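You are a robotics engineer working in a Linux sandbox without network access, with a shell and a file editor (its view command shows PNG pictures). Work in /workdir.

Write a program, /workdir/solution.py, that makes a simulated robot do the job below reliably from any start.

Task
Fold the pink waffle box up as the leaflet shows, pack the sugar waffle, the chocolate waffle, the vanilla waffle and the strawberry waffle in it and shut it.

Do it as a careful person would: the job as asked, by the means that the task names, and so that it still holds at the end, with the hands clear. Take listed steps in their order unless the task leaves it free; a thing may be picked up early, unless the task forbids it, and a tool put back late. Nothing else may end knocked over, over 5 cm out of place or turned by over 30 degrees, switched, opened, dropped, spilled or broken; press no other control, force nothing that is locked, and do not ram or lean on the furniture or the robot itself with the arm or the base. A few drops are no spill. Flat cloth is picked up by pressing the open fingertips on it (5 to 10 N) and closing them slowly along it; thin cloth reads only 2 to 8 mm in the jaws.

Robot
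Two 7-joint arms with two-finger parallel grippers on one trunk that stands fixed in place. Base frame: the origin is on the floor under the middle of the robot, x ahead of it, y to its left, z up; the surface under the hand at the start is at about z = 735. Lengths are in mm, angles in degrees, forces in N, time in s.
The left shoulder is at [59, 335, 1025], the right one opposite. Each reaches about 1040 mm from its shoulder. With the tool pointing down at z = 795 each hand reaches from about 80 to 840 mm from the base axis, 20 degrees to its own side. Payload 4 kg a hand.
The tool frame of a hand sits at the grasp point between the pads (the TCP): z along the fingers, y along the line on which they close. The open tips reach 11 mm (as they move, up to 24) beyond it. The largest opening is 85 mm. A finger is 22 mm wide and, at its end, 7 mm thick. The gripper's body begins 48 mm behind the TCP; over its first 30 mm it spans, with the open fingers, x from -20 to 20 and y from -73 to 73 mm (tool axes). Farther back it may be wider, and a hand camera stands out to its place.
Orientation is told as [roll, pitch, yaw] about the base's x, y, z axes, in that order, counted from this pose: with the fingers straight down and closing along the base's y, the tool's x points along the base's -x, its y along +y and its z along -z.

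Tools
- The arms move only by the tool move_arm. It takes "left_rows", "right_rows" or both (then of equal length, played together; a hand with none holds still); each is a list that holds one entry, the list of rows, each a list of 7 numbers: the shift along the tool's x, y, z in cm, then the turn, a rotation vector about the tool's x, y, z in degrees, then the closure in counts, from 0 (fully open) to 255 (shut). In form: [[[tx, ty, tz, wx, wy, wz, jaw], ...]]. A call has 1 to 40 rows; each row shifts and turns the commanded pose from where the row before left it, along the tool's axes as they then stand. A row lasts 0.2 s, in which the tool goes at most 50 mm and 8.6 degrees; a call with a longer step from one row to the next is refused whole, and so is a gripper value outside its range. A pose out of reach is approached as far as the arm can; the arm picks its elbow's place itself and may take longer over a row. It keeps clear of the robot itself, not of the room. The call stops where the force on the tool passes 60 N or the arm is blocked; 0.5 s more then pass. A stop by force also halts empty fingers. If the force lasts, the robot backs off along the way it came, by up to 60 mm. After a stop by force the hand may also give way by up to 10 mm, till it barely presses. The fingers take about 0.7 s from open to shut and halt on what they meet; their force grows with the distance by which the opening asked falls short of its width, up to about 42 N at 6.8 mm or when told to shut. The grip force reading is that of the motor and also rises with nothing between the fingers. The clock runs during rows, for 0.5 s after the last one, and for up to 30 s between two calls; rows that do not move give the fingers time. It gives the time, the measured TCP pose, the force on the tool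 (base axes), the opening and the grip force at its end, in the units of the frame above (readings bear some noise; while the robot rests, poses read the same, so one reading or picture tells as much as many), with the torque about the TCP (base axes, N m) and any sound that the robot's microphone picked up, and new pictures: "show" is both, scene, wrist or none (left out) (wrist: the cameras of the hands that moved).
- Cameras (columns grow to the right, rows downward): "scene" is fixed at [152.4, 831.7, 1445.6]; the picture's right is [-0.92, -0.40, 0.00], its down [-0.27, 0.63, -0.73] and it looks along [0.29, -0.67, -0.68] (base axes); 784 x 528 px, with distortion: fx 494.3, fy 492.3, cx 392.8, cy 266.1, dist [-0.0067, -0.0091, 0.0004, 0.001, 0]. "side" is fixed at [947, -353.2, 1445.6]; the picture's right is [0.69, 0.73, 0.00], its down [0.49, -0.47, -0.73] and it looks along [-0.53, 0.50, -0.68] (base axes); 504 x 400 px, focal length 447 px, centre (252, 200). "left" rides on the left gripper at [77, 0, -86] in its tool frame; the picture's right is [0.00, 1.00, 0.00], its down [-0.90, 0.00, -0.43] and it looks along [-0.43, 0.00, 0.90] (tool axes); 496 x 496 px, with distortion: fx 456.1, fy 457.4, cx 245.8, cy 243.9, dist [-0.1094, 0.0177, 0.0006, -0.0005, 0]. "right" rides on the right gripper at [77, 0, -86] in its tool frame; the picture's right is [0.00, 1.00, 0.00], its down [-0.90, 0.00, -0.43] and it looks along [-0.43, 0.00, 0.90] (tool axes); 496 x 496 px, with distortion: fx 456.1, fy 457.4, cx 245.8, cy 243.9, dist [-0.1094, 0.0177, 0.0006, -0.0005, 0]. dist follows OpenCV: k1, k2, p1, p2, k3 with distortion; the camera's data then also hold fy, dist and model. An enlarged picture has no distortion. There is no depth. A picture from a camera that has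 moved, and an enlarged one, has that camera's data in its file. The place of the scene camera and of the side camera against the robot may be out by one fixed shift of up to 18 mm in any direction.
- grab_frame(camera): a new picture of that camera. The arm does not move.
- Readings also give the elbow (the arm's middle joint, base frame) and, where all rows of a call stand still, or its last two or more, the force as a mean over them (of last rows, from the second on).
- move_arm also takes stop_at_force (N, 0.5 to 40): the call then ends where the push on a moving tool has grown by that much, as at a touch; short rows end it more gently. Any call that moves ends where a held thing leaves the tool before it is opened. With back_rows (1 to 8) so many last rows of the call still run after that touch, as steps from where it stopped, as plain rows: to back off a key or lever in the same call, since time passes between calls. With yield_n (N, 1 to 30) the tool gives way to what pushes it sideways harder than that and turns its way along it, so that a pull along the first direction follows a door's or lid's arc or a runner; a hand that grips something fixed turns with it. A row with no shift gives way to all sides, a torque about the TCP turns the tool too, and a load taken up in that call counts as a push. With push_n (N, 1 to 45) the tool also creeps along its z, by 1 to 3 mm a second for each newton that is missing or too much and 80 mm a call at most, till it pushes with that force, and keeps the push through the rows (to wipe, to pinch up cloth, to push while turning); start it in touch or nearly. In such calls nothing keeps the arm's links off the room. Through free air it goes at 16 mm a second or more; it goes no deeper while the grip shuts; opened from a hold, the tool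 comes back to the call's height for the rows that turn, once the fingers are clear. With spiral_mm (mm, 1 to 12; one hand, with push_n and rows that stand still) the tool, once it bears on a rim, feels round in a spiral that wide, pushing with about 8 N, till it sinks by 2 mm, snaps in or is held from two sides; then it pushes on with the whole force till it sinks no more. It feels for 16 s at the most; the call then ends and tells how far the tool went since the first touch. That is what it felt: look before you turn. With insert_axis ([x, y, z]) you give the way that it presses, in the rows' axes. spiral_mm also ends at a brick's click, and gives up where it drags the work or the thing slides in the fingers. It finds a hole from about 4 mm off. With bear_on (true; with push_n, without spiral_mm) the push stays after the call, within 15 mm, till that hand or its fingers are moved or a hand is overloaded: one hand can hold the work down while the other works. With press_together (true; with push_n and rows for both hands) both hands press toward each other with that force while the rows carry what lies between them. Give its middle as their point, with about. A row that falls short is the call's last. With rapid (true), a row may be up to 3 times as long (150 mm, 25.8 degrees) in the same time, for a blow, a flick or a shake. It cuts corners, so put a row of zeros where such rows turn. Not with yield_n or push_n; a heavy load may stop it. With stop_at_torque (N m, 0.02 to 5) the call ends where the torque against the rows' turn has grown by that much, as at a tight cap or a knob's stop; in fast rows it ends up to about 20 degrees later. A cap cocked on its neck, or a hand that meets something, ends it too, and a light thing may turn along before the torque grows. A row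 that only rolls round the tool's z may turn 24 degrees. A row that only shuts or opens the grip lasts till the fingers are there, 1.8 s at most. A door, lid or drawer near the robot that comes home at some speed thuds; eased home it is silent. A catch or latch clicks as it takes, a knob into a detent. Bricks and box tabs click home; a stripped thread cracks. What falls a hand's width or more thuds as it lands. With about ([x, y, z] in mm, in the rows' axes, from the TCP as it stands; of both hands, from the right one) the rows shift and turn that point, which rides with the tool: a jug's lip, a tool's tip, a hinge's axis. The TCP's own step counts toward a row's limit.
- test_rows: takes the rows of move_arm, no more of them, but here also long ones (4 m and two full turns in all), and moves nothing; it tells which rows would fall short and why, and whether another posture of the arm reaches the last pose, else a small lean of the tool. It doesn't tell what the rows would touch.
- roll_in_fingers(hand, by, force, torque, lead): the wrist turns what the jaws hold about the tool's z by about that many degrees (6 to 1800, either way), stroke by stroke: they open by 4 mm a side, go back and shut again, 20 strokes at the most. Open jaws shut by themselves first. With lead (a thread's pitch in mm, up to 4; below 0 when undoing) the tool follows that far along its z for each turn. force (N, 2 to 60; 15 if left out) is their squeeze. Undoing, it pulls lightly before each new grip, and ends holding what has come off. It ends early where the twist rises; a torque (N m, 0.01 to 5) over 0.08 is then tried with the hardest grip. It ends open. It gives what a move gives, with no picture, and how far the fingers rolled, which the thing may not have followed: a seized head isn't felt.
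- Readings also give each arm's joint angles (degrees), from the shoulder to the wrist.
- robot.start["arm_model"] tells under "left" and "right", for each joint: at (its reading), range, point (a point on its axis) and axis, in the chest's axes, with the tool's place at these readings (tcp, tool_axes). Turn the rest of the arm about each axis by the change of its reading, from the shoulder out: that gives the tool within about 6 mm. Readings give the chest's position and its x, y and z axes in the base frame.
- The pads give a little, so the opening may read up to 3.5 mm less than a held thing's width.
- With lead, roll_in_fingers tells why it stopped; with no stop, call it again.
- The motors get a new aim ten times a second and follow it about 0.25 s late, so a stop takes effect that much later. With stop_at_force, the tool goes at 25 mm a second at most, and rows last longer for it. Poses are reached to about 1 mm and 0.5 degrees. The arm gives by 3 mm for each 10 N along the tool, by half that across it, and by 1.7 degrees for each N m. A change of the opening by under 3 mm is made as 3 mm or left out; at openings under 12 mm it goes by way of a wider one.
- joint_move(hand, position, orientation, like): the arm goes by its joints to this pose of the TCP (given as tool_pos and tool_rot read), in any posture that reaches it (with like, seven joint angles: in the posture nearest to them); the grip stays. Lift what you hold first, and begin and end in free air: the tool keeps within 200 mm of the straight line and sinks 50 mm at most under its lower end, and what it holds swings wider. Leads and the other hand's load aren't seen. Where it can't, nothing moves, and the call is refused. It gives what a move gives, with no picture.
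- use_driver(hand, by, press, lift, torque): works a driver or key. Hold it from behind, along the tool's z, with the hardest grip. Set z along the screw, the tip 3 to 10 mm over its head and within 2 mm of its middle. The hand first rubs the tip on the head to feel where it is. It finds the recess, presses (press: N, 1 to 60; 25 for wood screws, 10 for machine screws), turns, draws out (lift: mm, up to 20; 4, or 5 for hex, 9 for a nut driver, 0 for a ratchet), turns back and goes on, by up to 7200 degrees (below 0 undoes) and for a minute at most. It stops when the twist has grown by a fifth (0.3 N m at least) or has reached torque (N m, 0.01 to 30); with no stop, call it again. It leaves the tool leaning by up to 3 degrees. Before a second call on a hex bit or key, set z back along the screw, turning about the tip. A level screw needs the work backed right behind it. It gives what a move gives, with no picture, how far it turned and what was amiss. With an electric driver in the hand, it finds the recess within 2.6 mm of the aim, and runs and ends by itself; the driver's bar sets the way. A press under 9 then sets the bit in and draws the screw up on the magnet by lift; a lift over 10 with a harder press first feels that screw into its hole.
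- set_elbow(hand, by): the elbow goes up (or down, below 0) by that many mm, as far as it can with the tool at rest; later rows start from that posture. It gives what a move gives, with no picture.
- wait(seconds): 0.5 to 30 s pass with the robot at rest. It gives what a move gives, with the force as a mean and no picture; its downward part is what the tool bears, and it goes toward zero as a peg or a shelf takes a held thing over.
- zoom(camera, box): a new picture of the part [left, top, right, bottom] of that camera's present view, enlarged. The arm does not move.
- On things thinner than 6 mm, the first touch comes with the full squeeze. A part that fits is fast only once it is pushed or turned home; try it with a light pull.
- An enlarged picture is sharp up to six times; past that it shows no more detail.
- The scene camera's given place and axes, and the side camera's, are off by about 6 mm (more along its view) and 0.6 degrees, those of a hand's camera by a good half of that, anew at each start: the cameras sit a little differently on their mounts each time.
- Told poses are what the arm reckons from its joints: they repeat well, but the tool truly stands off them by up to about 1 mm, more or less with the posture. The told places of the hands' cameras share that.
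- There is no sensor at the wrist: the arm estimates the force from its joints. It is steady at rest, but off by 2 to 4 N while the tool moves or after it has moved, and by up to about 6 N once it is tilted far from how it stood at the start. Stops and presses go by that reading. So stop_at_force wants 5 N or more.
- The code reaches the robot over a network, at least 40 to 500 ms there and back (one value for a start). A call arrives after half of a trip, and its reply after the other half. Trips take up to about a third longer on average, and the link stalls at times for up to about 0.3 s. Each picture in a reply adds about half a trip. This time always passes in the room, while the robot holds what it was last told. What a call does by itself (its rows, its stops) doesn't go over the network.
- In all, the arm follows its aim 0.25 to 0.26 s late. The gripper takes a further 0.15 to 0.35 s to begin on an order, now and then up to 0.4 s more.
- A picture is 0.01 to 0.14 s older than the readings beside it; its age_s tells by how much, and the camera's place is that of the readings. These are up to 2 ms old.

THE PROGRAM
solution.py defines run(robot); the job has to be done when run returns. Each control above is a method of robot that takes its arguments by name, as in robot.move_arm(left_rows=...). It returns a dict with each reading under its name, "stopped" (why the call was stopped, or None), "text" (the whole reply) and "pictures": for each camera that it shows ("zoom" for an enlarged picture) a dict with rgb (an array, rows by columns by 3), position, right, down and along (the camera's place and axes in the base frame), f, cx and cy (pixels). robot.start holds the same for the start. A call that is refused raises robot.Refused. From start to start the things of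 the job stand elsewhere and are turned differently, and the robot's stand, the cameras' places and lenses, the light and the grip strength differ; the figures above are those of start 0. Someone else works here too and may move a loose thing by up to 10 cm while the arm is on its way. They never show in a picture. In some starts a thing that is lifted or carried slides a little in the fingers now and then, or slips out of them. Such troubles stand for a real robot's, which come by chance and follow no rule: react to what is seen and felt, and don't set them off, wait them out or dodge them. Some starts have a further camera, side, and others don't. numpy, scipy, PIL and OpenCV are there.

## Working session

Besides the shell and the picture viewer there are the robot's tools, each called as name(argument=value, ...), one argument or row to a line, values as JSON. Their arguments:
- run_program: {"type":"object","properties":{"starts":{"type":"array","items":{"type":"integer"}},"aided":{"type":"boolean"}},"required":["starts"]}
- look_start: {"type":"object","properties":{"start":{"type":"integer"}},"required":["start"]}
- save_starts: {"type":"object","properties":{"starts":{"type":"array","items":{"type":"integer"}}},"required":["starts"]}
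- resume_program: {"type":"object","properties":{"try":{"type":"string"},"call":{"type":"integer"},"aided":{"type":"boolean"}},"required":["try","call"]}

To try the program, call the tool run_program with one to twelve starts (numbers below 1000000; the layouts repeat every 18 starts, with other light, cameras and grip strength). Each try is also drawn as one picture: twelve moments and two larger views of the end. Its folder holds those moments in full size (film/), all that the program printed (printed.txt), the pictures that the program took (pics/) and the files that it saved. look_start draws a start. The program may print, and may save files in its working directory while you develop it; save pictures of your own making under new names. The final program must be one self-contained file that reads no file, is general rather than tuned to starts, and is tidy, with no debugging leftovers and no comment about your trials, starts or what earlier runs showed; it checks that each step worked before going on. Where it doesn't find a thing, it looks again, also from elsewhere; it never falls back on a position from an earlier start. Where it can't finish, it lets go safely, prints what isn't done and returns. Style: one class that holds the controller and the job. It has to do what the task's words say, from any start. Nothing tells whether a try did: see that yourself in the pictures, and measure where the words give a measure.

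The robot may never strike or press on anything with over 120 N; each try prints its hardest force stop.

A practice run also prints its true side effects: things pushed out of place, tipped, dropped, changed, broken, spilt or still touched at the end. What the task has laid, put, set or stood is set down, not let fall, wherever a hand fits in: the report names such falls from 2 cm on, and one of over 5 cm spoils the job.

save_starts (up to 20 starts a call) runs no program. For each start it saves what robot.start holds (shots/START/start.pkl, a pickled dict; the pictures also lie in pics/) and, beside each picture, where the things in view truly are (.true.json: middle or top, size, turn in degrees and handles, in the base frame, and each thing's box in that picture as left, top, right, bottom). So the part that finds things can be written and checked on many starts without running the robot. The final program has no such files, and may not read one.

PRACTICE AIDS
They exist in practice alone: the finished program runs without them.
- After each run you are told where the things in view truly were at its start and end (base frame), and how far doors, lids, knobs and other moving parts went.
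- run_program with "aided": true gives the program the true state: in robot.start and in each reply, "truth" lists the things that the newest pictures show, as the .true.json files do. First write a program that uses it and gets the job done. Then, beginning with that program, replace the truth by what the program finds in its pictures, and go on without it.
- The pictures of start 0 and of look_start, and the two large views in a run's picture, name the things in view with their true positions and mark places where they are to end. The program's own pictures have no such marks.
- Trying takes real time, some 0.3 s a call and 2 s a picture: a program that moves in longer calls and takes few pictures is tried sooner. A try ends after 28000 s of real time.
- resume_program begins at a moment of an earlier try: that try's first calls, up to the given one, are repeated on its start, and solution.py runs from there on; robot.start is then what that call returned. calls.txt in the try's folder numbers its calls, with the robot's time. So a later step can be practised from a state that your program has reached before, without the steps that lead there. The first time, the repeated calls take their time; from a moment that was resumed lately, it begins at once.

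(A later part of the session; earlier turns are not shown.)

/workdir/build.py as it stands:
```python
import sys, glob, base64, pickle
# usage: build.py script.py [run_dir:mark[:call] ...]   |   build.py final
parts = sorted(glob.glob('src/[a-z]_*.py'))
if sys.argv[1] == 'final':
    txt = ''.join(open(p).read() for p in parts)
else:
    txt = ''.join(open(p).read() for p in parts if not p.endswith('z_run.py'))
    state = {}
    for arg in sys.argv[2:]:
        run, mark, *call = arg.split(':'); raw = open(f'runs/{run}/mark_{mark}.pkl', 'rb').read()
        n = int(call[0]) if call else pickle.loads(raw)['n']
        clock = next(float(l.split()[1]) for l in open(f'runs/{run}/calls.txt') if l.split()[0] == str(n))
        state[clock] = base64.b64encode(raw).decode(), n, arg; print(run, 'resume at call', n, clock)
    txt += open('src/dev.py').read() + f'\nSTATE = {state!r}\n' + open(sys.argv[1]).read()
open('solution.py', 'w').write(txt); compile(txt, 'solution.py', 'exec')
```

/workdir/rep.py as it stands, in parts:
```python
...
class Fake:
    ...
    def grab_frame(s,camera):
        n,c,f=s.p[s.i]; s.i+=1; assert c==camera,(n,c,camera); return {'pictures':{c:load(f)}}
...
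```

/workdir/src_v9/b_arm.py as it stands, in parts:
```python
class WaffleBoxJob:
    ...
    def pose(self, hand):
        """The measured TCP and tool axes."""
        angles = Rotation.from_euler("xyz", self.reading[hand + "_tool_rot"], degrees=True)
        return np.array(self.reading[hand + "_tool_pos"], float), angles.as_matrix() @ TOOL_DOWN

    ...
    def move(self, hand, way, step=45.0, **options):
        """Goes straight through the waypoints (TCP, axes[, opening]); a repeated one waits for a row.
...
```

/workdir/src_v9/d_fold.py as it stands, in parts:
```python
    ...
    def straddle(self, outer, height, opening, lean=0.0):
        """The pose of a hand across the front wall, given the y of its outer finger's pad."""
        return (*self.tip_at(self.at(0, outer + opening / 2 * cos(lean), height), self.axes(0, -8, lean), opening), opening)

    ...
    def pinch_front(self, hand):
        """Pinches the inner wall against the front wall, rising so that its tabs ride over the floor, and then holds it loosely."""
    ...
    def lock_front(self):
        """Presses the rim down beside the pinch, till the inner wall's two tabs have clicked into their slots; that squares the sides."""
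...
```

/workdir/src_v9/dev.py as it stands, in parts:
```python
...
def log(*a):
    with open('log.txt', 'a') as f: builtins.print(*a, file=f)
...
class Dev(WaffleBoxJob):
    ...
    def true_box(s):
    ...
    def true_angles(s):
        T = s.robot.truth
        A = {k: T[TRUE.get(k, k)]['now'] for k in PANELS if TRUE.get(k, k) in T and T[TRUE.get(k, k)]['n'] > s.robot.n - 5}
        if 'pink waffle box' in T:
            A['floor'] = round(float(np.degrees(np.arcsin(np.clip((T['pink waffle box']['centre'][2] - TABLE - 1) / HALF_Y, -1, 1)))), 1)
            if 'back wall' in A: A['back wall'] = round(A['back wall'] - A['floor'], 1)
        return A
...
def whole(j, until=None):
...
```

resume_program(
  try="087_start5013",
  call=187,
  aided=true,
)

```text
start 5013: the program ran to its end; ended at 331 s after 4 calls; force stops 0; side effects: waffle box is still touched; waffle box inner is still touched; waffle box back is still touched; waffle box lid is still touched; picture: runs/090_start5013/film.png
truly, at the start (base frame, mm): pink waffle box middle [389.0, 276.0, 736.0], turned -5.0 degrees; sugar waffle middle [453.0, -194.0, 749.0], turned -25.0 degrees; pink waffle box inside top [389.0, 278.0, 737.0], turned -5.0 degrees; chocolate waffle middle [487.0, -126.0, 749.0], turned -30.0 degrees; vanilla waffle middle [351.0, -143.0, 749.0], turned -28.0 degrees; strawberry waffle middle [385.0, -75.0, 749.0], turned -24.0 degrees; pink waffle box right side middle [519.0, 264.0, 736.0], turned to 0.0 degrees (shut 90.0, open 0.0); pink waffle box right front ear middle [509.0, 152.0, 736.0], turned to -0.0 degrees (shut 90.0, open 0.0); pink waffle box front wall middle [379.0, 167.0, 736.0], turned to -0.0 degrees (shut 90.0, open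 0.0); pink waffle box right back ear middle [529.0, 373.0, 736.0], turned to 0.0 degrees (shut 90.0, open 0.0); waffle tray middle [419.0, -135.0, 741.0], turned -117.0 degrees; pink waffle box wall top middle [376.0, 140.0, 736.0], turned to -0.0 degrees (shut 90.0, open 0.0); waffle box leaflet middle [736.0, 289.0, 868.0], turned -95.0 degrees; pink waffle box back wall middle [399.0, 386.0, 736.0], turned to -0.0 degrees (shut 90.0, open 0.0); pink waffle box inner wall middle [374.0, 113.0, 736.0], turned to -0.0 degrees (shut 90.0, open 0.0); pink waffle box left side middle [259.0, 288.0, 736.0], turned to 0.0 degrees (shut 90.0, open 0.0)
truly, at the end (base frame, mm): pink waffle box middle [473.0, 228.0, 736.0], turned 0.0 degrees; sugar waffle middle [453.0, -194.0, 749.0], turned -25.0 degrees; pink waffle box inside top [473.0, 229.0, 737.0], turned 0.0 degrees; chocolate waffle middle [487.0, -126.0, 749.0], turned -30.0 degrees; vanilla waffle middle [351.0, -143.0, 749.0], turned -28.0 degrees; strawberry waffle middle [385.0, -75.0, 749.0], turned -24.0 degrees; pink waffle box back wall middle [473.0, 338.0, 736.0], turned to -0.0 degrees (shut 90.0, open 0.0); pink waffle box inner wall middle [473.0, 174.0, 793.0], turned to 12.7 degrees (shut 90.0, open 0.0); pink waffle box wall top middle [473.0, 148.0, 786.0], turned to 59.4 degrees (shut 90.0, open 0.0); pink waffle box front wall middle [473.0, 144.0, 761.0], turned to 93.7 degrees (shut 90.0, open 0.0); pink waffle box right back ear middle [557.0, 313.0, 764.0], turned to 85.4 degrees (shut 90.0, open 0.0); pink waffle box left back ear middle [389.0, 313.0, 764.0], turned to 85.7 degrees (shut 90.0, open 0.0); pink waffle box left front ear middle [389.0, 157.0, 764.0], turned to 113.1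 degrees (shut 90.0, open 0.0); pink waffle box lid middle [473.0, 443.0, 736.0], turned to 0.1 degrees (shut 90.0, open 0.0); pink waffle box left side middle [363.0, 228.0, 760.0], turned to 80.8 degrees (shut 90.0, open 0.0); pink waffle box right side middle [583.0, 228.0, 760.0], turned to 80.8 degrees (shut 90.0, open 0.0)
truly, parts that move: pink waffle box right side turns from 90 (shut) to 0 (open) degrees: 0 at the start, 0 to 82.5 on the way, 80.8 at the end; pink waffle box right front ear turns from 90 (shut) to 0 (open) degrees: -0 at the start, -0 to 113.1 on the way, 113.1 at the end; pink waffle box front wall turns from 90 (shut) to 0 (open) degrees: -0 at the start, -0 to 93.7 on the way, 93.7 at the end; pink waffle box right back ear turns from 90 (shut) to 0 (open) degrees: 0 at the start, 0 to 85.4 on the way, 85.4 at the end; pink waffle box wall top turns from 90 (shut) to 0 (open) degrees: -0 at the start, -0 to 59.4 on the way, 59.4 at the end; pink waffle box back wall turns from 90 (shut) to 0 (open) degrees: -0 at the start, -0 to -0 on the way, -0 at the end; pink waffle box inner wall turns from 90 (shut) to 0 (open) degrees: -0 at the start, -0 to 12.7 on the way, 12.7 at the end; pink waffle box left side turns from 90 (shut) to 0 (open) degrees: 0 at the start, 0 to 80.8 on the way, 80.8 at the end
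{'clock': 330.1, 'right_tool_pos': [469.3, 157.7, 813.9], 'right_tool_rot': [0.9, -8.1, -0.1], 'right_wrist_force': [-1.9, 0.8, 8.7], 'right_width': 48.4, 'right_joint angles': [38.6, 57.0, -31.2, 66.8, 37.5, 60.3, 105.3], 'left_tool_pos': [473.3, 315.5, 748.7], 'left_wrist_force': [-1.9, 0.7, 34.3], 'stopped': None}
{'back wall': -0.0, 'inner wall': 12.7, 'wall top': 59.4, 'front wall': 93.7, 'right back ear': 85.4, 'left back ear': 85.7, 'left front ear': 113.1, 'right front ear': 113.1, 'lid': 0.1, 'left side': 80.8, 'right side': 80.8} [473.0, 228.0, 736.0] 0.0
```

```bash
cd /workdir && cat src/g_job.py && cat lg.sh && ls -d runs/08[0-5]* | tr '\n' ' ' && cat > exp.py <<'E'
def script(j): whole(j, 'front wall')
E
python3 build.py exp.py
```

```text
    # ---------------------------------------------------------------- room

    def clearance(self, points):
        """For each set of points: the least distance to the leaflet's face and to the tray with its waffles."""
        leaflet, tray = within(self.leaflet, points), np.abs(within(self.tray, points))
        gaps = np.maximum(LEAFLET_SLOPE * leaflet[..., 2] - leaflet[..., 0], np.abs(leaflet[..., 1]) - LEAFLET_HALF_WIDTH - 25.0)
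        return np.minimum(gaps, np.max(tray - TRAY - (6.0, 6.0, 18.0), -1)).min(-1)

    def margin(self, step, poses):
        """For each pose of the box: the room that the box and the hands have to spare in this step."""
        margin = self.clearance(placed(poses, self.box_points(floor=0.0)))
        for hand, x, y, z, yaw, lean, opening in STATIONS[step]:
            axes = attitude(yaw, 0.0, lean)
            tcp = np.array([x, y, z]) - tip_reach(opening) * axes[:, 2]
            reach = np.linalg.norm(placed(poses, [tcp - WRIST_TO_TCP * axes[:, 2]])[:, 0] - self.shoulder[hand], axis=1)
            room = self.clearance(placed(poses, tcp + hand_corners(opening) @ axes.T))
            lever = np.linalg.norm((placed(poses, [[x, y, z]])[:, 0] - self.shoulder[hand])[:, :2], axis=1) * (z == CARD)
            margin = np.min([margin, room, reach - SHORTEST_REACH, LONGEST_REACH - reach, PRESSING_REACH - lever], 0)
        return margin

    def best_place(self, step):
        """A pose for the box that suits this step and as many of the next ones as may be, and has a free way to it."""
        stage, ideal = next(stage for stage in STAGES if step in stage[0])
        poses = np.add(ideal, grid(steps(60.0, 4.0), steps(160.0, 8.0), steps(12.0, 3.0)))
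        margins = np.minimum.accumulate([self.margin(name, poses) for name in stage[stage.index(step):]])
        served = np.sum(margins > 3.0, 0)
        worth = 100.0 * served + np.minimum(margins[np.maximum(served - 1, 0), np.arange(len(poses))], 20.0)
        worth -= np.abs(poses - ideal) @ (0.1, 0.05, 0.7)
        points = self.box_points()
        least = min(self.clearance(placed(self.box, points)), 5.0) - 2.0
        for pose in poses[np.argsort(-worth)[:500]]:
            if self.clearance(placed(np.linspace(self.box, pose, 8), points)).min() > least:
                return pose
        raise RuntimeError(f"there is no room for the step '{step}'")

    def make_room(self, step):
        """Slides the box to a better place if this step can't be done well where it lies."""
        handle = next((handle for panel, (least, *handle) in HANDLES.items() if self.angles[panel] > least), None)
        ideal = next(ideal for stage, ideal in STAGES if step in stage)
        for _ in range(2 if handle else 0):
            margin = self.margin(step, self.box[None])[0]
            askew = abs(self.box[2]) > 15.0 or self.box[0] < ideal[0] - 40.0
            if margin > 10.0 and not askew:
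                return
            goal = self.best_place(step)
            no_better = margin > self.margin(step, goal[None])[0] - 6.0
            if no_better and (not askew or np.all(np.abs(goal - self.box) < (12.0, 25.0, 4.0))):
                return
            if handle[0] == LEFT:
                self.travel(RIGHT, np.array([goal[0] - 20.0, min(goal[1], self.box[1]) - 200.0, TABLE + 190.0]), attitude(-90, 0, -35))
            self.drag(handle, goal)
            self.check()

    # ---------------------------------------------------------------- the job

    def let_go(self):
        """Frees both hands from whatever they do; a waffle that is still held is set down first."""
        if self.carrying:
            self.carrying = False
            self.shift(RIGHT, (TABLE + LOWEST_HEIGHT + tip_reach(50.0) - self.aim[RIGHT][0][2]) * UP, step=5.0, stop_at_force=7.0)
        for hand in (LEFT, RIGHT):
            if hand in self.relief:
                self.lift_off(hand)
            self.aim[hand] = self.pose(hand)
            self.move(hand, [(*self.aim[hand], min(FULL_OPENING, self.reading[hand + "_width"] + 12.0))])
            self.shift(hand, max(0.0, TABLE + 110.0 - self.aim[hand][0][2]) * UP)

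    def stand_back(self):
        """Takes the hands off the box, to where their cameras look down on its body and on its lid."""
        for hand in list(self.relief):
            self.lift_off(hand)
        ways = [(LEFT, self.at(0, 230, 250), self.axes(90, 0, 25)), (RIGHT, self.at(0, -120, 235), self.axes(-90, 0, -35))]
        for hand, *pose in ways[::-1] if within(self.box, self.aim[RIGHT][0])[1] > 50.0 else ways:
            self.travel(hand, *pose, FULL_OPENING)

    def recover(self, trouble):
        """Gets both arms free and into their usual postures after a step has gone wrong."""
        print(f"Trying again: {trouble}.")
        self.let_go()
        self.stand_back()
        for hand in (LEFT, RIGHT):
            self.swing_to(hand, *self.aim[hand])

    def check(self, expected=()):
        """Looks at the box; tells whether these creases stand within their ranges (least, usual, most)."""
        expected = dict(expected)
        self.angles.update({crease: usual for crease, (_, usual, _) in expected.items()})
        for _ in range(3):
            before = self.box
            self.stand_back()
            views = self.take()
            if self.locate_box(views, list(expected)) and np.linalg.norm(self.box - before) < 60.0:
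                self.locate_neighbours(views)
                return all(least <= self.angles[crease] <= most for crease, (least, _, most) in expected.items())
        raise RuntimeError("the box is not to be made out")

    def look_round(self, aside):
        """Views of the blank from all sides, and of the tray and the leaflet beside it."""
        y = min(self.box[1] - 380.0, self.aim[LEFT][0][1] - 260.0) - aside
        self.swing_to(RIGHT, np.array([340.0, y, TABLE + 360.0]), attitude(-10.0))
        self.swing_to(LEFT, self.at(0, 90, 320), attitude(15.0))
        views = self.take(LEFT, RIGHT)
        for x, y, yaw in ((40, 200, 180), (0, 120, 265)):
            self.travel(LEFT, self.at(x, y, 320), attitude(yaw))
            views += self.take(LEFT)
        self.stand_back()
        views += self.take()
        self.travel(RIGHT, self.at(0, -100, 260), attitude(-170.0, 0.0, -20.0))
        return views + self.take(RIGHT)

    def survey(self):
        """Finds the blank, with its lid toward the left, the tray and the leaflet, and trues the cameras on the blank."""
        views = [make_view(*item) for item in self.robot.start["pictures"].items()]
        for aside in (0.0, 80.0, 160.0):
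            views = self.balance(views)
            self.box, _ = self.search(views, "pink", self.patch(views, "pink", 300.0), 170.0, 72.0, self.box_points(), step=18.0)
            self.fit_box(views, reaches=(25.0, 12.0))
            try:
                views = self.balance(views + self.look_round(aside))
                self.true_cameras(views)
                self.locate_neighbours(views)
                found = max(map(self.on_table_colour, views)) < 0.06 and self.tray is not None and self.leaflet is not None
                if found and self.clearance(placed(self.box, self.box_points())) > -60.0:
                    return
            except RuntimeError as trouble:
                print(f"Looking again: {trouble}.")
            self.mounts = {camera: np.zeros(6) for camera in self.mounts}
            self.tray = self.leaflet = None
            views = self.take()
        raise RuntimeError("the blank, the tray and the leaflet were not all found")

    def fold(self, step, action, expected):
        """Does a step till the box shows its result."""
        for _ in range(4):
            try:
                self.make_room(step)
                action()
                if self.check(expected):
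                    return
            except RuntimeError as trouble:
                self.recover(trouble)
                self.check(expected)
        raise RuntimeError(f"the step '{step}' did not succeed")

    def plan(self):
        """The steps of the job: their names, what does them, and the angles at which they leave their creases."""
        square, ear, wing, rolled = (74.0, 83.0, 110.0), (55.0, 88.0, 130.0), (80.0, 90.0, 110.0), (30.0, 90.0, 150.0)
        resting = {"floor": (-10.0, 38.0, 70.0), "back wall": (-10.0, 0.0, 70.0)}
        walls = [("far wall", lambda: self.make_wall(1), {"far wall": square}),
                 ("near wall", lambda: self.make_wall(-1), {"near wall": square})]
        if self.margin("far wall", self.box[None]) < min(0.0, self.margin("near wall", self.box[None])):
            walls.reverse()
        return walls + [
            ("back ears", lambda: self.make_ears(1), {"far back ear": ear, "near back ear": ear}),
            ("front ears", lambda: self.make_ears(-1), {"far front ear": ear, "near front ear": ear}),
            ("front wall", self.make_front, {"front wall": (82.0, 90.0, 98.0), "rim": rolled, "inner wall": rolled}),
            ("back wall", self.make_back, ON_LID),
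            ("far wing", lambda: self.make_wing(1), {**resting, "far wing": wing}),
            ("near wing", lambda: self.make_wing(-1), {**resting, "near wing": wing}),
            ("flap", self.make_flap, {**resting, "flap": (45.0, 60.0, 100.0)}),
            ("setting upright", self.set_upright, ON_FLOOR),
            ("packing", self.pack, {}),
            ("lid", self.shut_lid, {"back wall": (80.0, 88.0, 100.0), "lid": (84.0, 93.0, 130.0)}),
        ]
#!/bin/bash
cut -c1-260 runs/$1*/log.txt | sed -e 's/ q \[.*\] gap\([0-9]*\)/ gap\1/'
runs/080_start4001 runs/080_start4010 runs/080_start4034 runs/080_start4063 runs/080_start4072 runs/080_start4086 runs/081_start4010 runs/082_start4010 runs/083_start4010 runs/084_start4010 runs/085_start4010 runs/085_start4026 runs/085_start4028 runs/085_start4029 runs/085_start4040 runs/085_start4043 runs/085_start4048 runs/085_start4072 
```

run_program(
  starts=[5013],
  aided=true,
)

```text
start 5013: the program ran to its end; ended at 366 s after 208 calls; force stops 0; side effects: none; picture: runs/091_start5013/film.png
truly, at the start (base frame, mm): pink waffle box middle [389.0, 276.0, 736.0], turned -5.0 degrees; sugar waffle middle [453.0, -194.0, 749.0], turned -25.0 degrees; pink waffle box inside top [389.0, 278.0, 737.0], turned -5.0 degrees; chocolate waffle middle [487.0, -126.0, 749.0], turned -30.0 degrees; vanilla waffle middle [351.0, -143.0, 749.0], turned -28.0 degrees; strawberry waffle middle [385.0, -75.0, 749.0], turned -24.0 degrees; pink waffle box right side middle [519.0, 264.0, 736.0], turned to 0.0 degrees (shut 90.0, open 0.0); pink waffle box right front ear middle [509.0, 152.0, 736.0], turned to -0.0 degrees (shut 90.0, open 0.0); pink waffle box front wall middle [379.0, 167.0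, 736.0], turned to -0.0 degrees (shut 90.0, open 0.0); pink waffle box right back ear middle [529.0, 373.0, 736.0], turned to 0.0 degrees (shut 90.0, open 0.0); waffle tray middle [419.0, -135.0, 741.0], turned -117.0 degrees; pink waffle box wall top middle [376.0, 140.0, 736.0], turned to -0.0 degrees (shut 90.0, open 0.0); waffle box leaflet middle [736.0, 289.0, 868.0], turned -95.0 degrees; pink waffle box back wall middle [399.0, 386.0, 736.0], turned to -0.0 degrees (shut 90.0, open 0.0); pink waffle box inner wall middle [374.0, 113.0, 736.0], turned to -0.0 degrees (shut 90.0, open 0.0); pink waffle box left side middle [259.0, 288.0, 736.0], turned to 0.0 degrees (shut 90.0, open 0.0)
truly, at the end (base frame, mm): pink waffle box middle [472.0, 229.0, 736.0], turned 0.0 degrees; sugar waffle middle [453.0, -194.0, 749.0], turned -25.0 degrees; pink waffle box inside top [472.0, 230.0, 738.0], turned 0.0 degrees; chocolate waffle middle [487.0, -126.0, 749.0], turned -30.0 degrees; vanilla waffle middle [351.0, -143.0, 749.0], turned -28.0 degrees; strawberry waffle middle [385.0, -75.0, 749.0], turned -24.0 degrees; pink waffle box wall top middle [472.0, 146.0, 785.0], turned to 84.1 degrees (shut 90.0, open 0.0); pink waffle box front wall middle [472.0, 143.0, 761.0], turned to 89.4 degrees (shut 90.0, open 0.0); pink waffle box inner wall middle [472.0, 149.0, 762.0], turned to 95.0 degrees (shut 90.0, open 0.0); pink waffle box lid middle [474.0, 444.0, 736.0], turned to -0.0 degrees (shut 90.0, open 0.0); pink waffle box lid flap middle [474.0, 546.0, 736.0], turned to 0.0 degrees (shut 90.0, open 0.0); pink waffle box left side middle [366.0, 229.0, 761.0], turned to 88.9 degrees (shut 90.0, open 0.0); pink waffle box right side middle [579.0, 228.0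, 761.0], turned to 88.9 degrees (shut 90.0, open 0.0); pink waffle box back wall middle [473.0, 339.0, 736.0], turned to -0.0 degrees (shut 90.0, open 0.0); pink waffle box left lid wing middle [352.0, 448.0, 736.0], turned to 0.1 degrees (shut 90.0, open 0.0); pink waffle box right lid wing middle [595.0, 447.0, 736.0], turned to 0.0 degrees (shut 90.0, open 0.0)
truly, parts that move: pink waffle box right side turns from 90 (shut) to 0 (open) degrees: 0 at the start, 0 to 139.8 on the way, 88.9 at the end; pink waffle box right front ear turns from 90 (shut) to 0 (open) degrees: -0 at the start, -8.3 to 148.1 on the way, 89.6 at the end; pink waffle box front wall turns from 90 (shut) to 0 (open) degrees: -0 at the start, -0 to 91.4 on the way, 89.4 at the end; pink waffle box right back ear turns from 90 (shut) to 0 (open) degrees: 0 at the start, -8.3 to 147 on the way, 85.4 at the end; pink waffle box wall top turns from 90 (shut) to 0 (open) degrees: -0 at the start, -0 to 100.3 on the way, 84.1 at the end; pink waffle box back wall turns from 90 (shut) to 0 (open) degrees: -0 at the start, -0 to 1.9 on the way, -0 at the end; pink waffle box inner wall turns from 90 (shut) to 0 (open) degrees: -0 at the start, -0 to 108 on the way, 95 at the end; pink waffle box left side turns from 90 (shut) to 0 (open) degrees: 0 at the start, 0 to 139.3 on the way, 88.9 at the end
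```

```bash
cd /workdir && ./lg.sh 091_start5013 | sed -n '/STEP front wall/,$p' | cut -c1-200; ./lg.sh 091_start5013 | sed -n '/STEP near wall/,/MARK near wall/p' | cut -c1-200; for d in runs/08[05]_*; do grep -h "^== .* front wall ok" $d/log.txt | head -1 | cut -c1-10; grep -h "^== .* near wall ok" $d/log.txt | tail -1 | grep -o "nw[a-z]*=[^ ]*"; done | tr '\n' ' '
```

```text
STEP front wall box [471.4 227.6  -0.4] margin [23.9]
#171 294s l tip [ 0.4 87.7 82.6] lag [-0.5  0.3  0.7] att [ 0 11  0] F [-2.6 -1.1 -1.1] w84.8 g0.1 gap269 
== #175 front wall ok=True box [471.4 227.5  -0.4] err [-1.  -0.9 -0.1] len 3460 wood [0 0 0 0]  cpu0.5
#176 297s l tip [-0.1 87.8  6. ] lag [-0.   0.3  0.8] att [ 0 10  0] F [-1.1  0.4 -1.8] w84.8 g0.1 gap270 
#177 298s l tip [-0.  87.5  3.5] lag [0.1 0.6 3.4] att [ 0 10  0] F [-8.8  1.9 32.6] w85.6 g1.6 gap269 
#178 300s l tip [-0.1 87.6  3.4] lag [-5.1  1.6  3.5] att [0 9 0] F [-0.8  0.1 32. ] w85.6 g2.0 gap268 
== #182 front wall ok=True box [471.4 227.6  -0.4] err [-1.  -0.8 -0.1] len 3465 wood [0 0 0 0]  cpu0.6
#183 304s r tip [  -0.2 -205.7    5.4] lag [ 0.2 -0.4 -0.3] att [-85   1   0] F [ 0.5 -0.2  1. ] w60.4 g0.0 gap294 
#184 305s r tip [  -0.3 -206.2    0.9] lag [ 0.3  0.1 -5.8] att [-85   1   0] F [ 0.3 -0.5  1.3] w60.4 g0.1 gap294 touch
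#185 307s r tip [   1.7 -199.1    0.4] lag [-1.7  5.2  0.2] att [-86   0   1] F [ -1.  -10.1   2.2] w60.8 g0.5 gap286 
#186 308s r tip [   1.2 -199.2    0.4] lag [-1.2  3.2  0.1] att [-86   1   0] F [-1.2 -8.5  1.7] w60.4 g0.2 gap286 
#187 315s r tip [   1.4 -102.5   81. ] lag [-1.3 -0.1 -1.9] att [-90   0   0] F [-0.1 -4.4  1.9] w60.4 g0.5 gap191 
#189 320s r tip [   0.6 -211.6   54.4] lag [-0.6  0.1  0.7] att [-90   0   0] F [-0.6  1.3 -1.9] w60.4 g0.0 gap299 
#190 324s r tip [   0.7 -212.9   55.6] lag [-0.6 -0.1  1. ] att [ 0 -8  0] F [ 1.1 -1.2  1. ] w46.4 g0.1 gap303 
#191 328s r tip [  0.8 -70.8  56.9] lag [-0.7 -3.5 -4. ] att [ 0 -8 -1] F [ 1.2 -1.1  7.1] w48.0 g1.8 gap165 
#192 331s r tip [  2.2 -68.1  15.1] lag [-2.2  0.4 -4.8] att [ 0 -8  1] F [-0.2 -5.4 11.8] w43.6 g6.8 gap158 
#193 335s r tip [  1.2 -77.7  20.1] lag [-1.2 -4.4 -2.5] att [ 0 -8 -1] F [-1.4  5.1  4.2] w18.0 g24.7 gap171 
#194 337s r tip [  0.9 -67.3   9.6] lag [-0.8 -0.2 -0. ] att [ 0 -8  0] F [-0.2  0.1  3.5] w38.8 g1.7 gap158 
#195 341s r tip [  0.6 -82.   13.3] lag [-0.6 -0.7  4.2] att [ 0 -8  1] F [-0.9  2.5 -9.9] w8.4 g14.0 gap174 
#196 344s r tip [  0.9 -81.9   9.4] lag [-0.9 -0.5  1.2] att [ 0 -8  0] F [ 0.6 -1.   1.3] w8.8 g1.0 gap173 
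#197 345s l tip [-0.2 87.7 32.6] lag [ 0.2  0.4 19.6] att [ 0 10  0] F [ 1.9  1.1 -1.2] w84.8 g0.0 gap174 
#198 349s l tip [85.7 60.3 62.4] lag [-0.7 -0.2  1.1] att [90 18  0] F [-1.4  0.7 -1.6] w0.0 g20.7 gap204 
#199 351s l tip [ 85.2 -82.8  63.2] lag [-0.2  0.3  0.3] att [90 18  0] F [-2.3  1.4 -4.3] w0.0 g20.3 gap145 
#200 354s l tip [ 85.9 -82.8  52.5] lag [ -0.9   0.3 -25. ] att [90 18  0] F [-2.   0.9 -0.3] w0.0 g20.5 gap145 touch
     HEARD click, click
#201 356s l tip [85.1 60.4 62. ] lag [-0.  -0.6  1.5] att [90 18  0] F [-0.2  0.7  0.2] w0.0 g21.1 gap204 
#202 358s r tip [  1.  -81.9  80.7] lag [-1.  -0.6  0.8] att [ 0 -8  0] F [0.7 0.5 0.5] w29.6 g0.0 gap201 
#203 361s l tip [ -0.3 226.3 238.4] lag [ 0.4 -0.7  2.1] att [90  0 25] F [ 0.6 -1.2 -1.3] w84.8 g0.1 gap356 
#204 365s r tip [   0.9 -113.2  224.7] lag [-0.9 -0.7  1.7] att [-90   0 -35] F [-2.2  1.6  0.3] w84.8 g0.1 gap450 
== #208 front wall ok=True box [471.4 228.7  -0.4] err [-1.   0.1 -0.1] len 4200 wood [0 0 0 0] fwa=90/89.4 rim=90/84.1 iwa=90/95.0 cpu1.0
@@ MARK front wall call 208 clock 364.7
STEP near wall box [455.4 203.9  -0. ] margin [8.1]
#61 110s r tip [29.8 -0.  83.4] lag [0.2 0.  0.5] att [-90   0 -20] F [-0.9 -0.6 -0.6] w85.2 g0.1 gap345 
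== #65 near wall ok=True box [455.6 203.9  -0. ] err [-0.4 -0.3 -0. ] len 2770 wood [0 2 0 0]  cpu0.5
#66 113s r tip [30.   0.5  8.6] lag [-0.2 -0.5  0.2] att [-90   0 -20] F [ 2.2 -0.4  1.4] w85.2 g0.0 gap370 
#67 114s r tip [30.6  0.8  5.4] lag [-0.8 -0.8  3.4] att [-90   0 -20] F [-6.4 -8.4 28.4] w85.6 g1.1 gap371 
#68 116s r tip [28.3  1.2  5.2] lag [-6.5 -6.6  3.7] att [-90  -1 -21] F [ 2.6 -2.3 30.5] w86.0 g1.7 gap375 
== #72 near wall ok=True box [455.9 204.3  -0. ] err [-0.3 -0.5 -0. ] len 2900 wood [0 0 0 0]  cpu0.5
#73 122s l tip [-176.1    0.8    5.3] lag [ 0.2 -0.8 -0.3] att [ 4  0 -1] F [-0.3 -0.4 -1. ] w70.0 g0.1 gap207 
#74 124s l tip [-176.5    0.5    0.9] lag [ 0.6 -0.5 -5.9] att [ 4  0 -1] F [-2.3 -0.8  2.3] w70.0 g0.5 gap207 touch
#75 126s l tip [-167.2    0.3    0.9] lag [ 5.  -0.3 -0.3] att [3 1 0] F [-11.5  -1.8   5.8] w70.4 g1.1 gap196 
#76 127s l tip [-167.3   -0.     0.8] lag [ 3.6 -0.  -0.2] att [3 1 0] F [-9.2 -0.6  5. ] w70.4 g1.1 gap197 
#77 133s l tip [-89.9   0.3  26.8] lag [ 0.5 -0.3 -1.5] att [0 0 0] F [-4.9 -0.1  4.5] w70.4 g1.1 gap126 
#79 143s l tip [-134.8    0.3   60.6] lag [-0.5 -0.3  0.4] att [0 0 0] F [-0.7  1.7 -3.3] w70.0 g0.0 gap172 
#80 145s r tip [29.6 -0.5 22.5] lag [-0.2  0.1 31.7] att [-90   0 -20] F [-0.7  0.6 -1.9] w85.2 g0.0 gap173 
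#81 148s l tip [  1.  225.9 238.9] lag [-1.  -0.4  1.6] att [90  0 25] F [-1.3 -3.6  1.4] w84.8 g0.2 gap366 
#82 151s r tip [  -0.7 -113.5  227. ] lag [ 0.7 -0.6 -0.6] att [-90   0 -35] F [-0.7 -2.  -1.8] w85.2 g0.1 gap449 
== #86 near wall ok=True box [455.8 204.6  -0.2] err [-1.2 -0.4 -0.2] len 4620 wood [0 0 0 0] nwa=84/82.0 cpu0.7
    waffle box leaflet [641.7 295.7  -4.3] true ([736.0, 289.0], -95.0)
@@ MARK near wall call 86 clock 150.8
== #144 fr nwa=84/82.6 == #147 fr nwa=84/82.1 == #144 fr nwa=84/82.2 == #144 fr nwa=84/82.8 == #144 fr nwa=83/82.6 == #145 fr nwa=83/81.8 == #145 fr nwa=84/82.4 == #146 fr nwa=83/82.1 == #144 fr nwa=85/82.4 == #145 fr nwa=83/82.7 == #144 fr nwa=85/83.0 == #144 fr nwa=84/82.6 == #145 fr nwa=84/82.2 == #144 fr nwa=83/82.5 
```

```bash
cd /workdir && cat > exp_roll.py <<'E'
def look(j, tag=''):
    for c in ('side', 'right', 'left'): j.robot.grab_frame(camera=c)
    A = j.true_angles(); log('    LOOK', tag, {k: A.get(k) for k in ('front wall', 'rim', 'inner wall', 'far front ear', 'near front ear', 'far wall', 'near wall')})
def script(j):
    for c in ('side', 'right', 'left'): j.robot.grab_frame(camera=c)
    j.box = j.true_box() + BIAS; j.relief[LEFT] = 0.6 * 34 * UP; j.opening[RIGHT] = 46.0; j.clicks = 0
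    j.aim[RIGHT] = j.pose(RIGHT); look(j, 'start')
    for y, z in PATH:
        j.move(RIGHT, [j.straddle(y, z, 46.0)], step=12.0); look(j, (y, z))
    j.pinch_front(RIGHT); look(j); j.lock_front(); look(j)
BIAS = np.array([0, 0, 0])
PATH = [(-196, 62), (-164, 74), (-139, 84), (-125, 84), (-114, 80), (-107, 73), (-105, 65), (-106, 58), (-108, 51), (-107, 44)]
E
python3 - <<'E'
import re
s=open('/workdir/build.py').read()
s=s.replace("clock = next(float(l.split()[1]) for l in open(f'runs/{run}/calls.txt') if l.split()[0] == str(n))","clock = next((float(l.split()[1]) for l in open(f'runs/{run}/calls.txt') if l.split()[0] == str(n)), 0.0)")
open('/workdir/build.py','w').write(s)
E
python3 build.py exp_roll.py 091_start5013:front_ears:186
```

```text
091_start5013 resume at call 186 308.1
```

resume_program(
  try="087_start5013",
  call=186,
  aided=true,
)

```text
start 5013: the program ran to its end; ended at 353 s after 47 calls; force stops 0; side effects: waffle box is still touched; waffle box front is still touched; waffle box inner is still touched; waffle box back is still touched; waffle box lid is still touched; picture: runs/092_start5013/film.png
truly, at the start (base frame, mm): pink waffle box middle [389.0, 276.0, 736.0], turned -5.0 degrees; sugar waffle middle [453.0, -194.0, 749.0], turned -25.0 degrees; pink waffle box inside top [389.0, 278.0, 737.0], turned -5.0 degrees; chocolate waffle middle [487.0, -126.0, 749.0], turned -30.0 degrees; vanilla waffle middle [351.0, -143.0, 749.0], turned -28.0 degrees; strawberry waffle middle [385.0, -75.0, 749.0], turned -24.0 degrees; pink waffle box right side middle [519.0, 264.0, 736.0], turned to 0.0 degrees (shut 90.0, open 0.0); pink waffle box right front ear middle [509.0, 152.0, 736.0], turned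 to -0.0 degrees (shut 90.0, open 0.0); pink waffle box front wall middle [379.0, 167.0, 736.0], turned to -0.0 degrees (shut 90.0, open 0.0); pink waffle box right back ear middle [529.0, 373.0, 736.0], turned to 0.0 degrees (shut 90.0, open 0.0); waffle tray middle [419.0, -135.0, 741.0], turned -117.0 degrees; pink waffle box wall top middle [376.0, 140.0, 736.0], turned to -0.0 degrees (shut 90.0, open 0.0); waffle box leaflet middle [736.0, 289.0, 868.0], turned -95.0 degrees; pink waffle box back wall middle [399.0, 386.0, 736.0], turned to -0.0 degrees (shut 90.0, open 0.0); pink waffle box inner wall middle [374.0, 113.0, 736.0], turned to -0.0 degrees (shut 90.0, open 0.0); pink waffle box left side middle [259.0, 288.0, 736.0], turned to 0.0 degrees (shut 90.0, open 0.0)
truly, at the end (base frame, mm): pink waffle box middle [473.0, 228.0, 736.0], turned 0.0 degrees; sugar waffle middle [453.0, -194.0, 749.0], turned -25.0 degrees; pink waffle box inside top [473.0, 229.0, 737.0], turned 0.0 degrees; chocolate waffle middle [487.0, -126.0, 749.0], turned -30.0 degrees; vanilla waffle middle [351.0, -143.0, 749.0], turned -28.0 degrees; strawberry waffle middle [385.0, -75.0, 749.0], turned -24.0 degrees; pink waffle box wall top middle [473.0, 146.0, 785.0], turned to 88.2 degrees (shut 90.0, open 0.0); pink waffle box inner wall middle [473.0, 171.0, 778.0], turned to 18.8 degrees (shut 90.0, open 0.0); pink waffle box back wall middle [473.0, 338.0, 736.0], turned to -0.0 degrees (shut 90.0, open 0.0); pink waffle box front wall middle [473.0, 142.0, 761.0], turned to 90.2 degrees (shut 90.0, open 0.0); pink waffle box right back ear middle [552.0, 313.0, 760.0], turned to 85.4 degrees (shut 90.0, open 0.0); pink waffle box left back ear middle [394.0, 313.0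, 760.0], turned to 85.7 degrees (shut 90.0, open 0.0); pink waffle box lid middle [473.0, 443.0, 736.0], turned to 0.1 degrees (shut 90.0, open 0.0); pink waffle box left side middle [367.0, 228.0, 761.0], turned to 91.6 degrees (shut 90.0, open 0.0); pink waffle box right side middle [579.0, 228.0, 761.0], turned to 90.9 degrees (shut 90.0, open 0.0); pink waffle box right lid wing middle [594.0, 447.0, 736.0], turned to 0.1 degrees (shut 90.0, open 0.0)
truly, parts that move: pink waffle box right side turns from 90 (shut) to 0 (open) degrees: 0 at the start, 0 to 90.9 on the way, 90.9 at the end; pink waffle box right front ear turns from 90 (shut) to 0 (open) degrees: -0 at the start, -0 to 106.1 on the way, 98.7 at the end; pink waffle box front wall turns from 90 (shut) to 0 (open) degrees: -0 at the start, -0 to 92.7 on the way, 90.2 at the end; pink waffle box right back ear turns from 90 (shut) to 0 (open) degrees: 0 at the start, 0 to 85.4 on the way, 85.4 at the end; pink waffle box wall top turns from 90 (shut) to 0 (open) degrees: -0 at the start, -0 to 88.2 on the way, 88.2 at the end; pink waffle box back wall turns from 90 (shut) to 0 (open) degrees: -0 at the start, -0 to -0 on the way, -0 at the end; pink waffle box inner wall turns from 90 (shut) to 0 (open) degrees: -0 at the start, -0 to 18.8 on the way, 18.8 at the end; pink waffle box left side turns from 90 (shut) to 0 (open) degrees: 0 at the start, 0 to 91.6 on the way, 91.6 at the end
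TROUBLE the fingers met something at the front wall
```

```bash
cd /workdir && ./lg.sh 092_start5013 | cut -c1-200
```

```text
    LOOK start {'front wall': 35.6, 'rim': 16.0, 'inner wall': 1.4, 'far front ear': 83.9, 'near front ear': 86.2, 'far wall': 81.7, 'near wall': 80.8}
#193 330s r tip [   0.9 -173.8   63.7] lag [-0.8  0.8 -0.1] att [ 0 -8  0] F [-1.9 -2.2 -0.8] w46.0 g0.0 gap266 
    LOOK (-196, 62) {'front wall': 48.7, 'rim': 18.7, 'inner wall': 2.5, 'far front ear': 83.9, 'near front ear': 86.2, 'far wall': 81.7, 'near wall': 80.8}
#197 333s r tip [   1.5 -141.5   76.3] lag [-1.4  0.5 -0.7] att [ 0 -8  0] F [-2.2 -3.5 -2.3] w46.0 g0.0 gap234 
    LOOK (-164, 74) {'front wall': 66.8, 'rim': 21.5, 'inner wall': 3.6, 'far front ear': 84.8, 'near front ear': 86.2, 'far wall': 81.3, 'near wall': 80.8}
#201 336s r tip [   1.4 -116.7   85.4] lag [-1.3  0.7  0.2] att [ 0 -8  0] F [-1.2 -2.5  0.9] w46.0 g0.1 gap209 
    LOOK (-139, 84) {'front wall': 80.4, 'rim': 23.4, 'inner wall': 4.6, 'far front ear': 87.6, 'near front ear': 87.6, 'far wall': 80.8, 'near wall': 80.5}
#205 338s r tip [   0.9 -102.9   85.4] lag [-0.8  0.8  0.2] att [ 0 -8  0] F [ 0.6 -3.4  0.1] w46.0 g0.1 gap195 
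    LOOK (-125, 84) {'front wall': 88.9, 'rim': 23.3, 'inner wall': 4.5, 'far front ear': 90.6, 'near front ear': 90.7, 'far wall': 80.7, 'near wall': None}
#209 340s r tip [  1.7 -92.4  81.3] lag [-1.6  1.4  0.3] att [ 0 -8  0] F [ 1.2 -4.   2.5] w46.0 g0.1 gap184 
    LOOK (-114, 80) {'front wall': 91.2, 'rim': 29.8, 'inner wall': 7.9, 'far front ear': 94.9, 'near front ear': 94.9, 'far wall': 80.7, 'near wall': None}
#213 342s r tip [  1.6 -84.2  76.1] lag [-1.5  0.2 -1.5] att [ 0 -8  0] F [ 2.9 -4.2  5. ] w46.4 g0.0 gap177 
    LOOK (-107, 73) {'front wall': 92.7, 'rim': 35.8, 'inner wall': 10.3, 'far front ear': 106.0, 'near front ear': 105.5, 'far wall': 80.6, 'near wall': None}
#217 344s r tip [  1.3 -81.3  68.6] lag [-1.2 -0.6 -2. ] att [ 0 -8  0] F [ 1.1 -0.6  6.6] w46.4 g0.3 gap175 
    LOOK (-105, 65) {'front wall': 92.7, 'rim': 48.3, 'inner wall': 12.3, 'far front ear': 106.0, 'near front ear': 105.5, 'far wall': 80.6, 'near wall': None}
#221 345s r tip [  1.4 -80.2  64.5] lag [-1.4 -2.7 -4.8] att [ 0 -8  0] F [ 0.2 -0.7  9.8] w46.8 g1.5 gap174 
    LOOK (-106, 58) {'front wall': 92.6, 'rim': 55.2, 'inner wall': 12.7, 'far front ear': 106.1, 'near front ear': 106.1, 'far wall': 81.0, 'near wall': None}
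#225 347s r tip [  0.7 -81.9  57.4] lag [-0.7 -2.9 -4.7] att [ 0 -8 -1] F [1.2 1.4 7.4] w46.8 g2.1 gap176 
    LOOK (-108, 51) {'front wall': 89.4, 'rim': 70.2, 'inner wall': 12.8, 'far front ear': 104.5, 'near front ear': 105.2, 'far wall': 84.6, 'near wall': None}
#229 349s r tip [  0.8 -80.9  50.1] lag [-0.8 -2.9 -4.4] att [ 0 -8 -1] F [-0.8  0.2  8.1] w46.8 g1.8 gap174 
    LOOK (-107, 44) {'front wall': 90.0, 'rim': 83.6, 'inner wall': 12.8, 'far front ear': 103.5, 'near front ear': 105.0, 'far wall': 89.5, 'near wall': None}
#233 353s r tip [  1.6 -67.6  40. ] lag [ -1.8   0.2 -29.9] att [ 0 -8  0] F [-1.8 -3.   6.6] w42.4 g8.0 gap159 touch
PRINT TROUBLE the fingers met something at the front wall
```

```bash
cd /workdir && sed -i 's/^PATH = .*/PATH = [(-196, 62), (-164, 74), (-139, 84), (-125, 84), (-115, 80), (-112, 72), (-113, 64), (-116, 57), (-116, 50), (-112, 44), (-106, 38)]/' exp_roll.py && python3 build.py exp_roll.py 091_start5013:front_ears:186
```

```text
091_start5013 resume at call 186 308.1
```

resume_program(
  try="087_start5013",
  call=186,
  aided=true,
)

```text
start 5013: the program ran to its end; ended at 386 s after 68 calls; force stops 0; side effects: none; picture: runs/093_start5013/film.png
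truly, at the start (base frame, mm): pink waffle box middle [389.0, 276.0, 736.0], turned -5.0 degrees; sugar waffle middle [453.0, -194.0, 749.0], turned -25.0 degrees; pink waffle box inside top [389.0, 278.0, 737.0], turned -5.0 degrees; chocolate waffle middle [487.0, -126.0, 749.0], turned -30.0 degrees; vanilla waffle middle [351.0, -143.0, 749.0], turned -28.0 degrees; strawberry waffle middle [385.0, -75.0, 749.0], turned -24.0 degrees; pink waffle box right side middle [519.0, 264.0, 736.0], turned to 0.0 degrees (shut 90.0, open 0.0); pink waffle box right front ear middle [509.0, 152.0, 736.0], turned to -0.0 degrees (shut 90.0, open 0.0); pink waffle box front wall middle [379.0, 167.0, 736.0], turned to -0.0 degrees (shut 90.0, open 0.0); pink waffle box right back ear middle [529.0, 373.0, 736.0], turned to 0.0 degrees (shut 90.0, open 0.0); waffle tray middle [419.0, -135.0, 741.0], turned -117.0 degrees; pink waffle box wall top middle [376.0, 140.0, 736.0], turned to -0.0 degrees (shut 90.0, open 0.0); waffle box leaflet middle [736.0, 289.0, 868.0], turned -95.0 degrees; pink waffle box back wall middle [399.0, 386.0, 736.0], turned to -0.0 degrees (shut 90.0, open 0.0); pink waffle box inner wall middle [374.0, 113.0, 736.0], turned to -0.0 degrees (shut 90.0, open 0.0); pink waffle box left side middle [259.0, 288.0, 736.0], turned to 0.0 degrees (shut 90.0, open 0.0)
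truly, at the end (base frame, mm): pink waffle box middle [471.0, 229.0, 736.0], turned 0.0 degrees; sugar waffle middle [453.0, -194.0, 749.0], turned -25.0 degrees; pink waffle box inside top [471.0, 231.0, 737.0], turned 0.0 degrees; chocolate waffle middle [487.0, -126.0, 749.0], turned -30.0 degrees; vanilla waffle middle [351.0, -143.0, 749.0], turned -28.0 degrees; strawberry waffle middle [385.0, -75.0, 749.0], turned -24.0 degrees; pink waffle box wall top middle [471.0, 146.0, 785.0], turned to 85.5 degrees (shut 90.0, open 0.0); pink waffle box right back ear middle [550.0, 315.0, 761.0], turned to 85.4 degrees (shut 90.0, open 0.0); pink waffle box inner wall middle [471.0, 150.0, 761.0], turned to 93.6 degrees (shut 90.0, open 0.0); pink waffle box front wall middle [471.0, 144.0, 761.0], turned to 89.4 degrees (shut 90.0, open 0.0); pink waffle box right side middle [577.0, 230.0, 761.0], turned to 89.0 degrees (shut 90.0, open 0.0); pink waffle box back wall middle [470.0, 339.0, 736.0], turned to 0.0 degrees (shut 90.0, open 0.0); pink waffle box left side middle [364.0, 229.0, 761.0], turned to 89.0 degrees (shut 90.0, open 0.0); waffle box leaflet middle [736.0, 289.0, 868.0], turned -95.0 degrees; pink waffle box right lid wing middle [591.0, 449.0, 736.0], turned to 0.1 degrees (shut 90.0, open 0.0); pink waffle box left back ear middle [390.0, 314.0, 761.0], turned to 85.7 degrees (shut 90.0, open 0.0)
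truly, parts that move: pink waffle box right side turns from 90 (shut) to 0 (open) degrees: 0 at the start, 0 to 90.5 on the way, 89 at the end; pink waffle box right front ear turns from 90 (shut) to 0 (open) degrees: -0 at the start, -0 to 97 on the way, 89.6 at the end; pink waffle box front wall turns from 90 (shut) to 0 (open) degrees: -0 at the start, -0 to 91.4 on the way, 89.4 at the end; pink waffle box right back ear turns from 90 (shut) to 0 (open) degrees: 0 at the start, 0 to 85.4 on the way, 85.4 at the end; pink waffle box wall top turns from 90 (shut) to 0 (open) degrees: -0 at the start, -0 to 100 on the way, 85.5 at the end; pink waffle box back wall turns from 90 (shut) to 0 (open) degrees: -0 at the start, -0 to 1.8 on the way, 0 at the end; pink waffle box inner wall turns from 90 (shut) to 0 (open) degrees: -0 at the start, -0 to 108.9 on the way, 93.6 at the end; pink waffle box left side turns from 90 (shut) to 0 (open) degrees: 0 at the start, 0 to 90.5 on the way, 89 at the end
```

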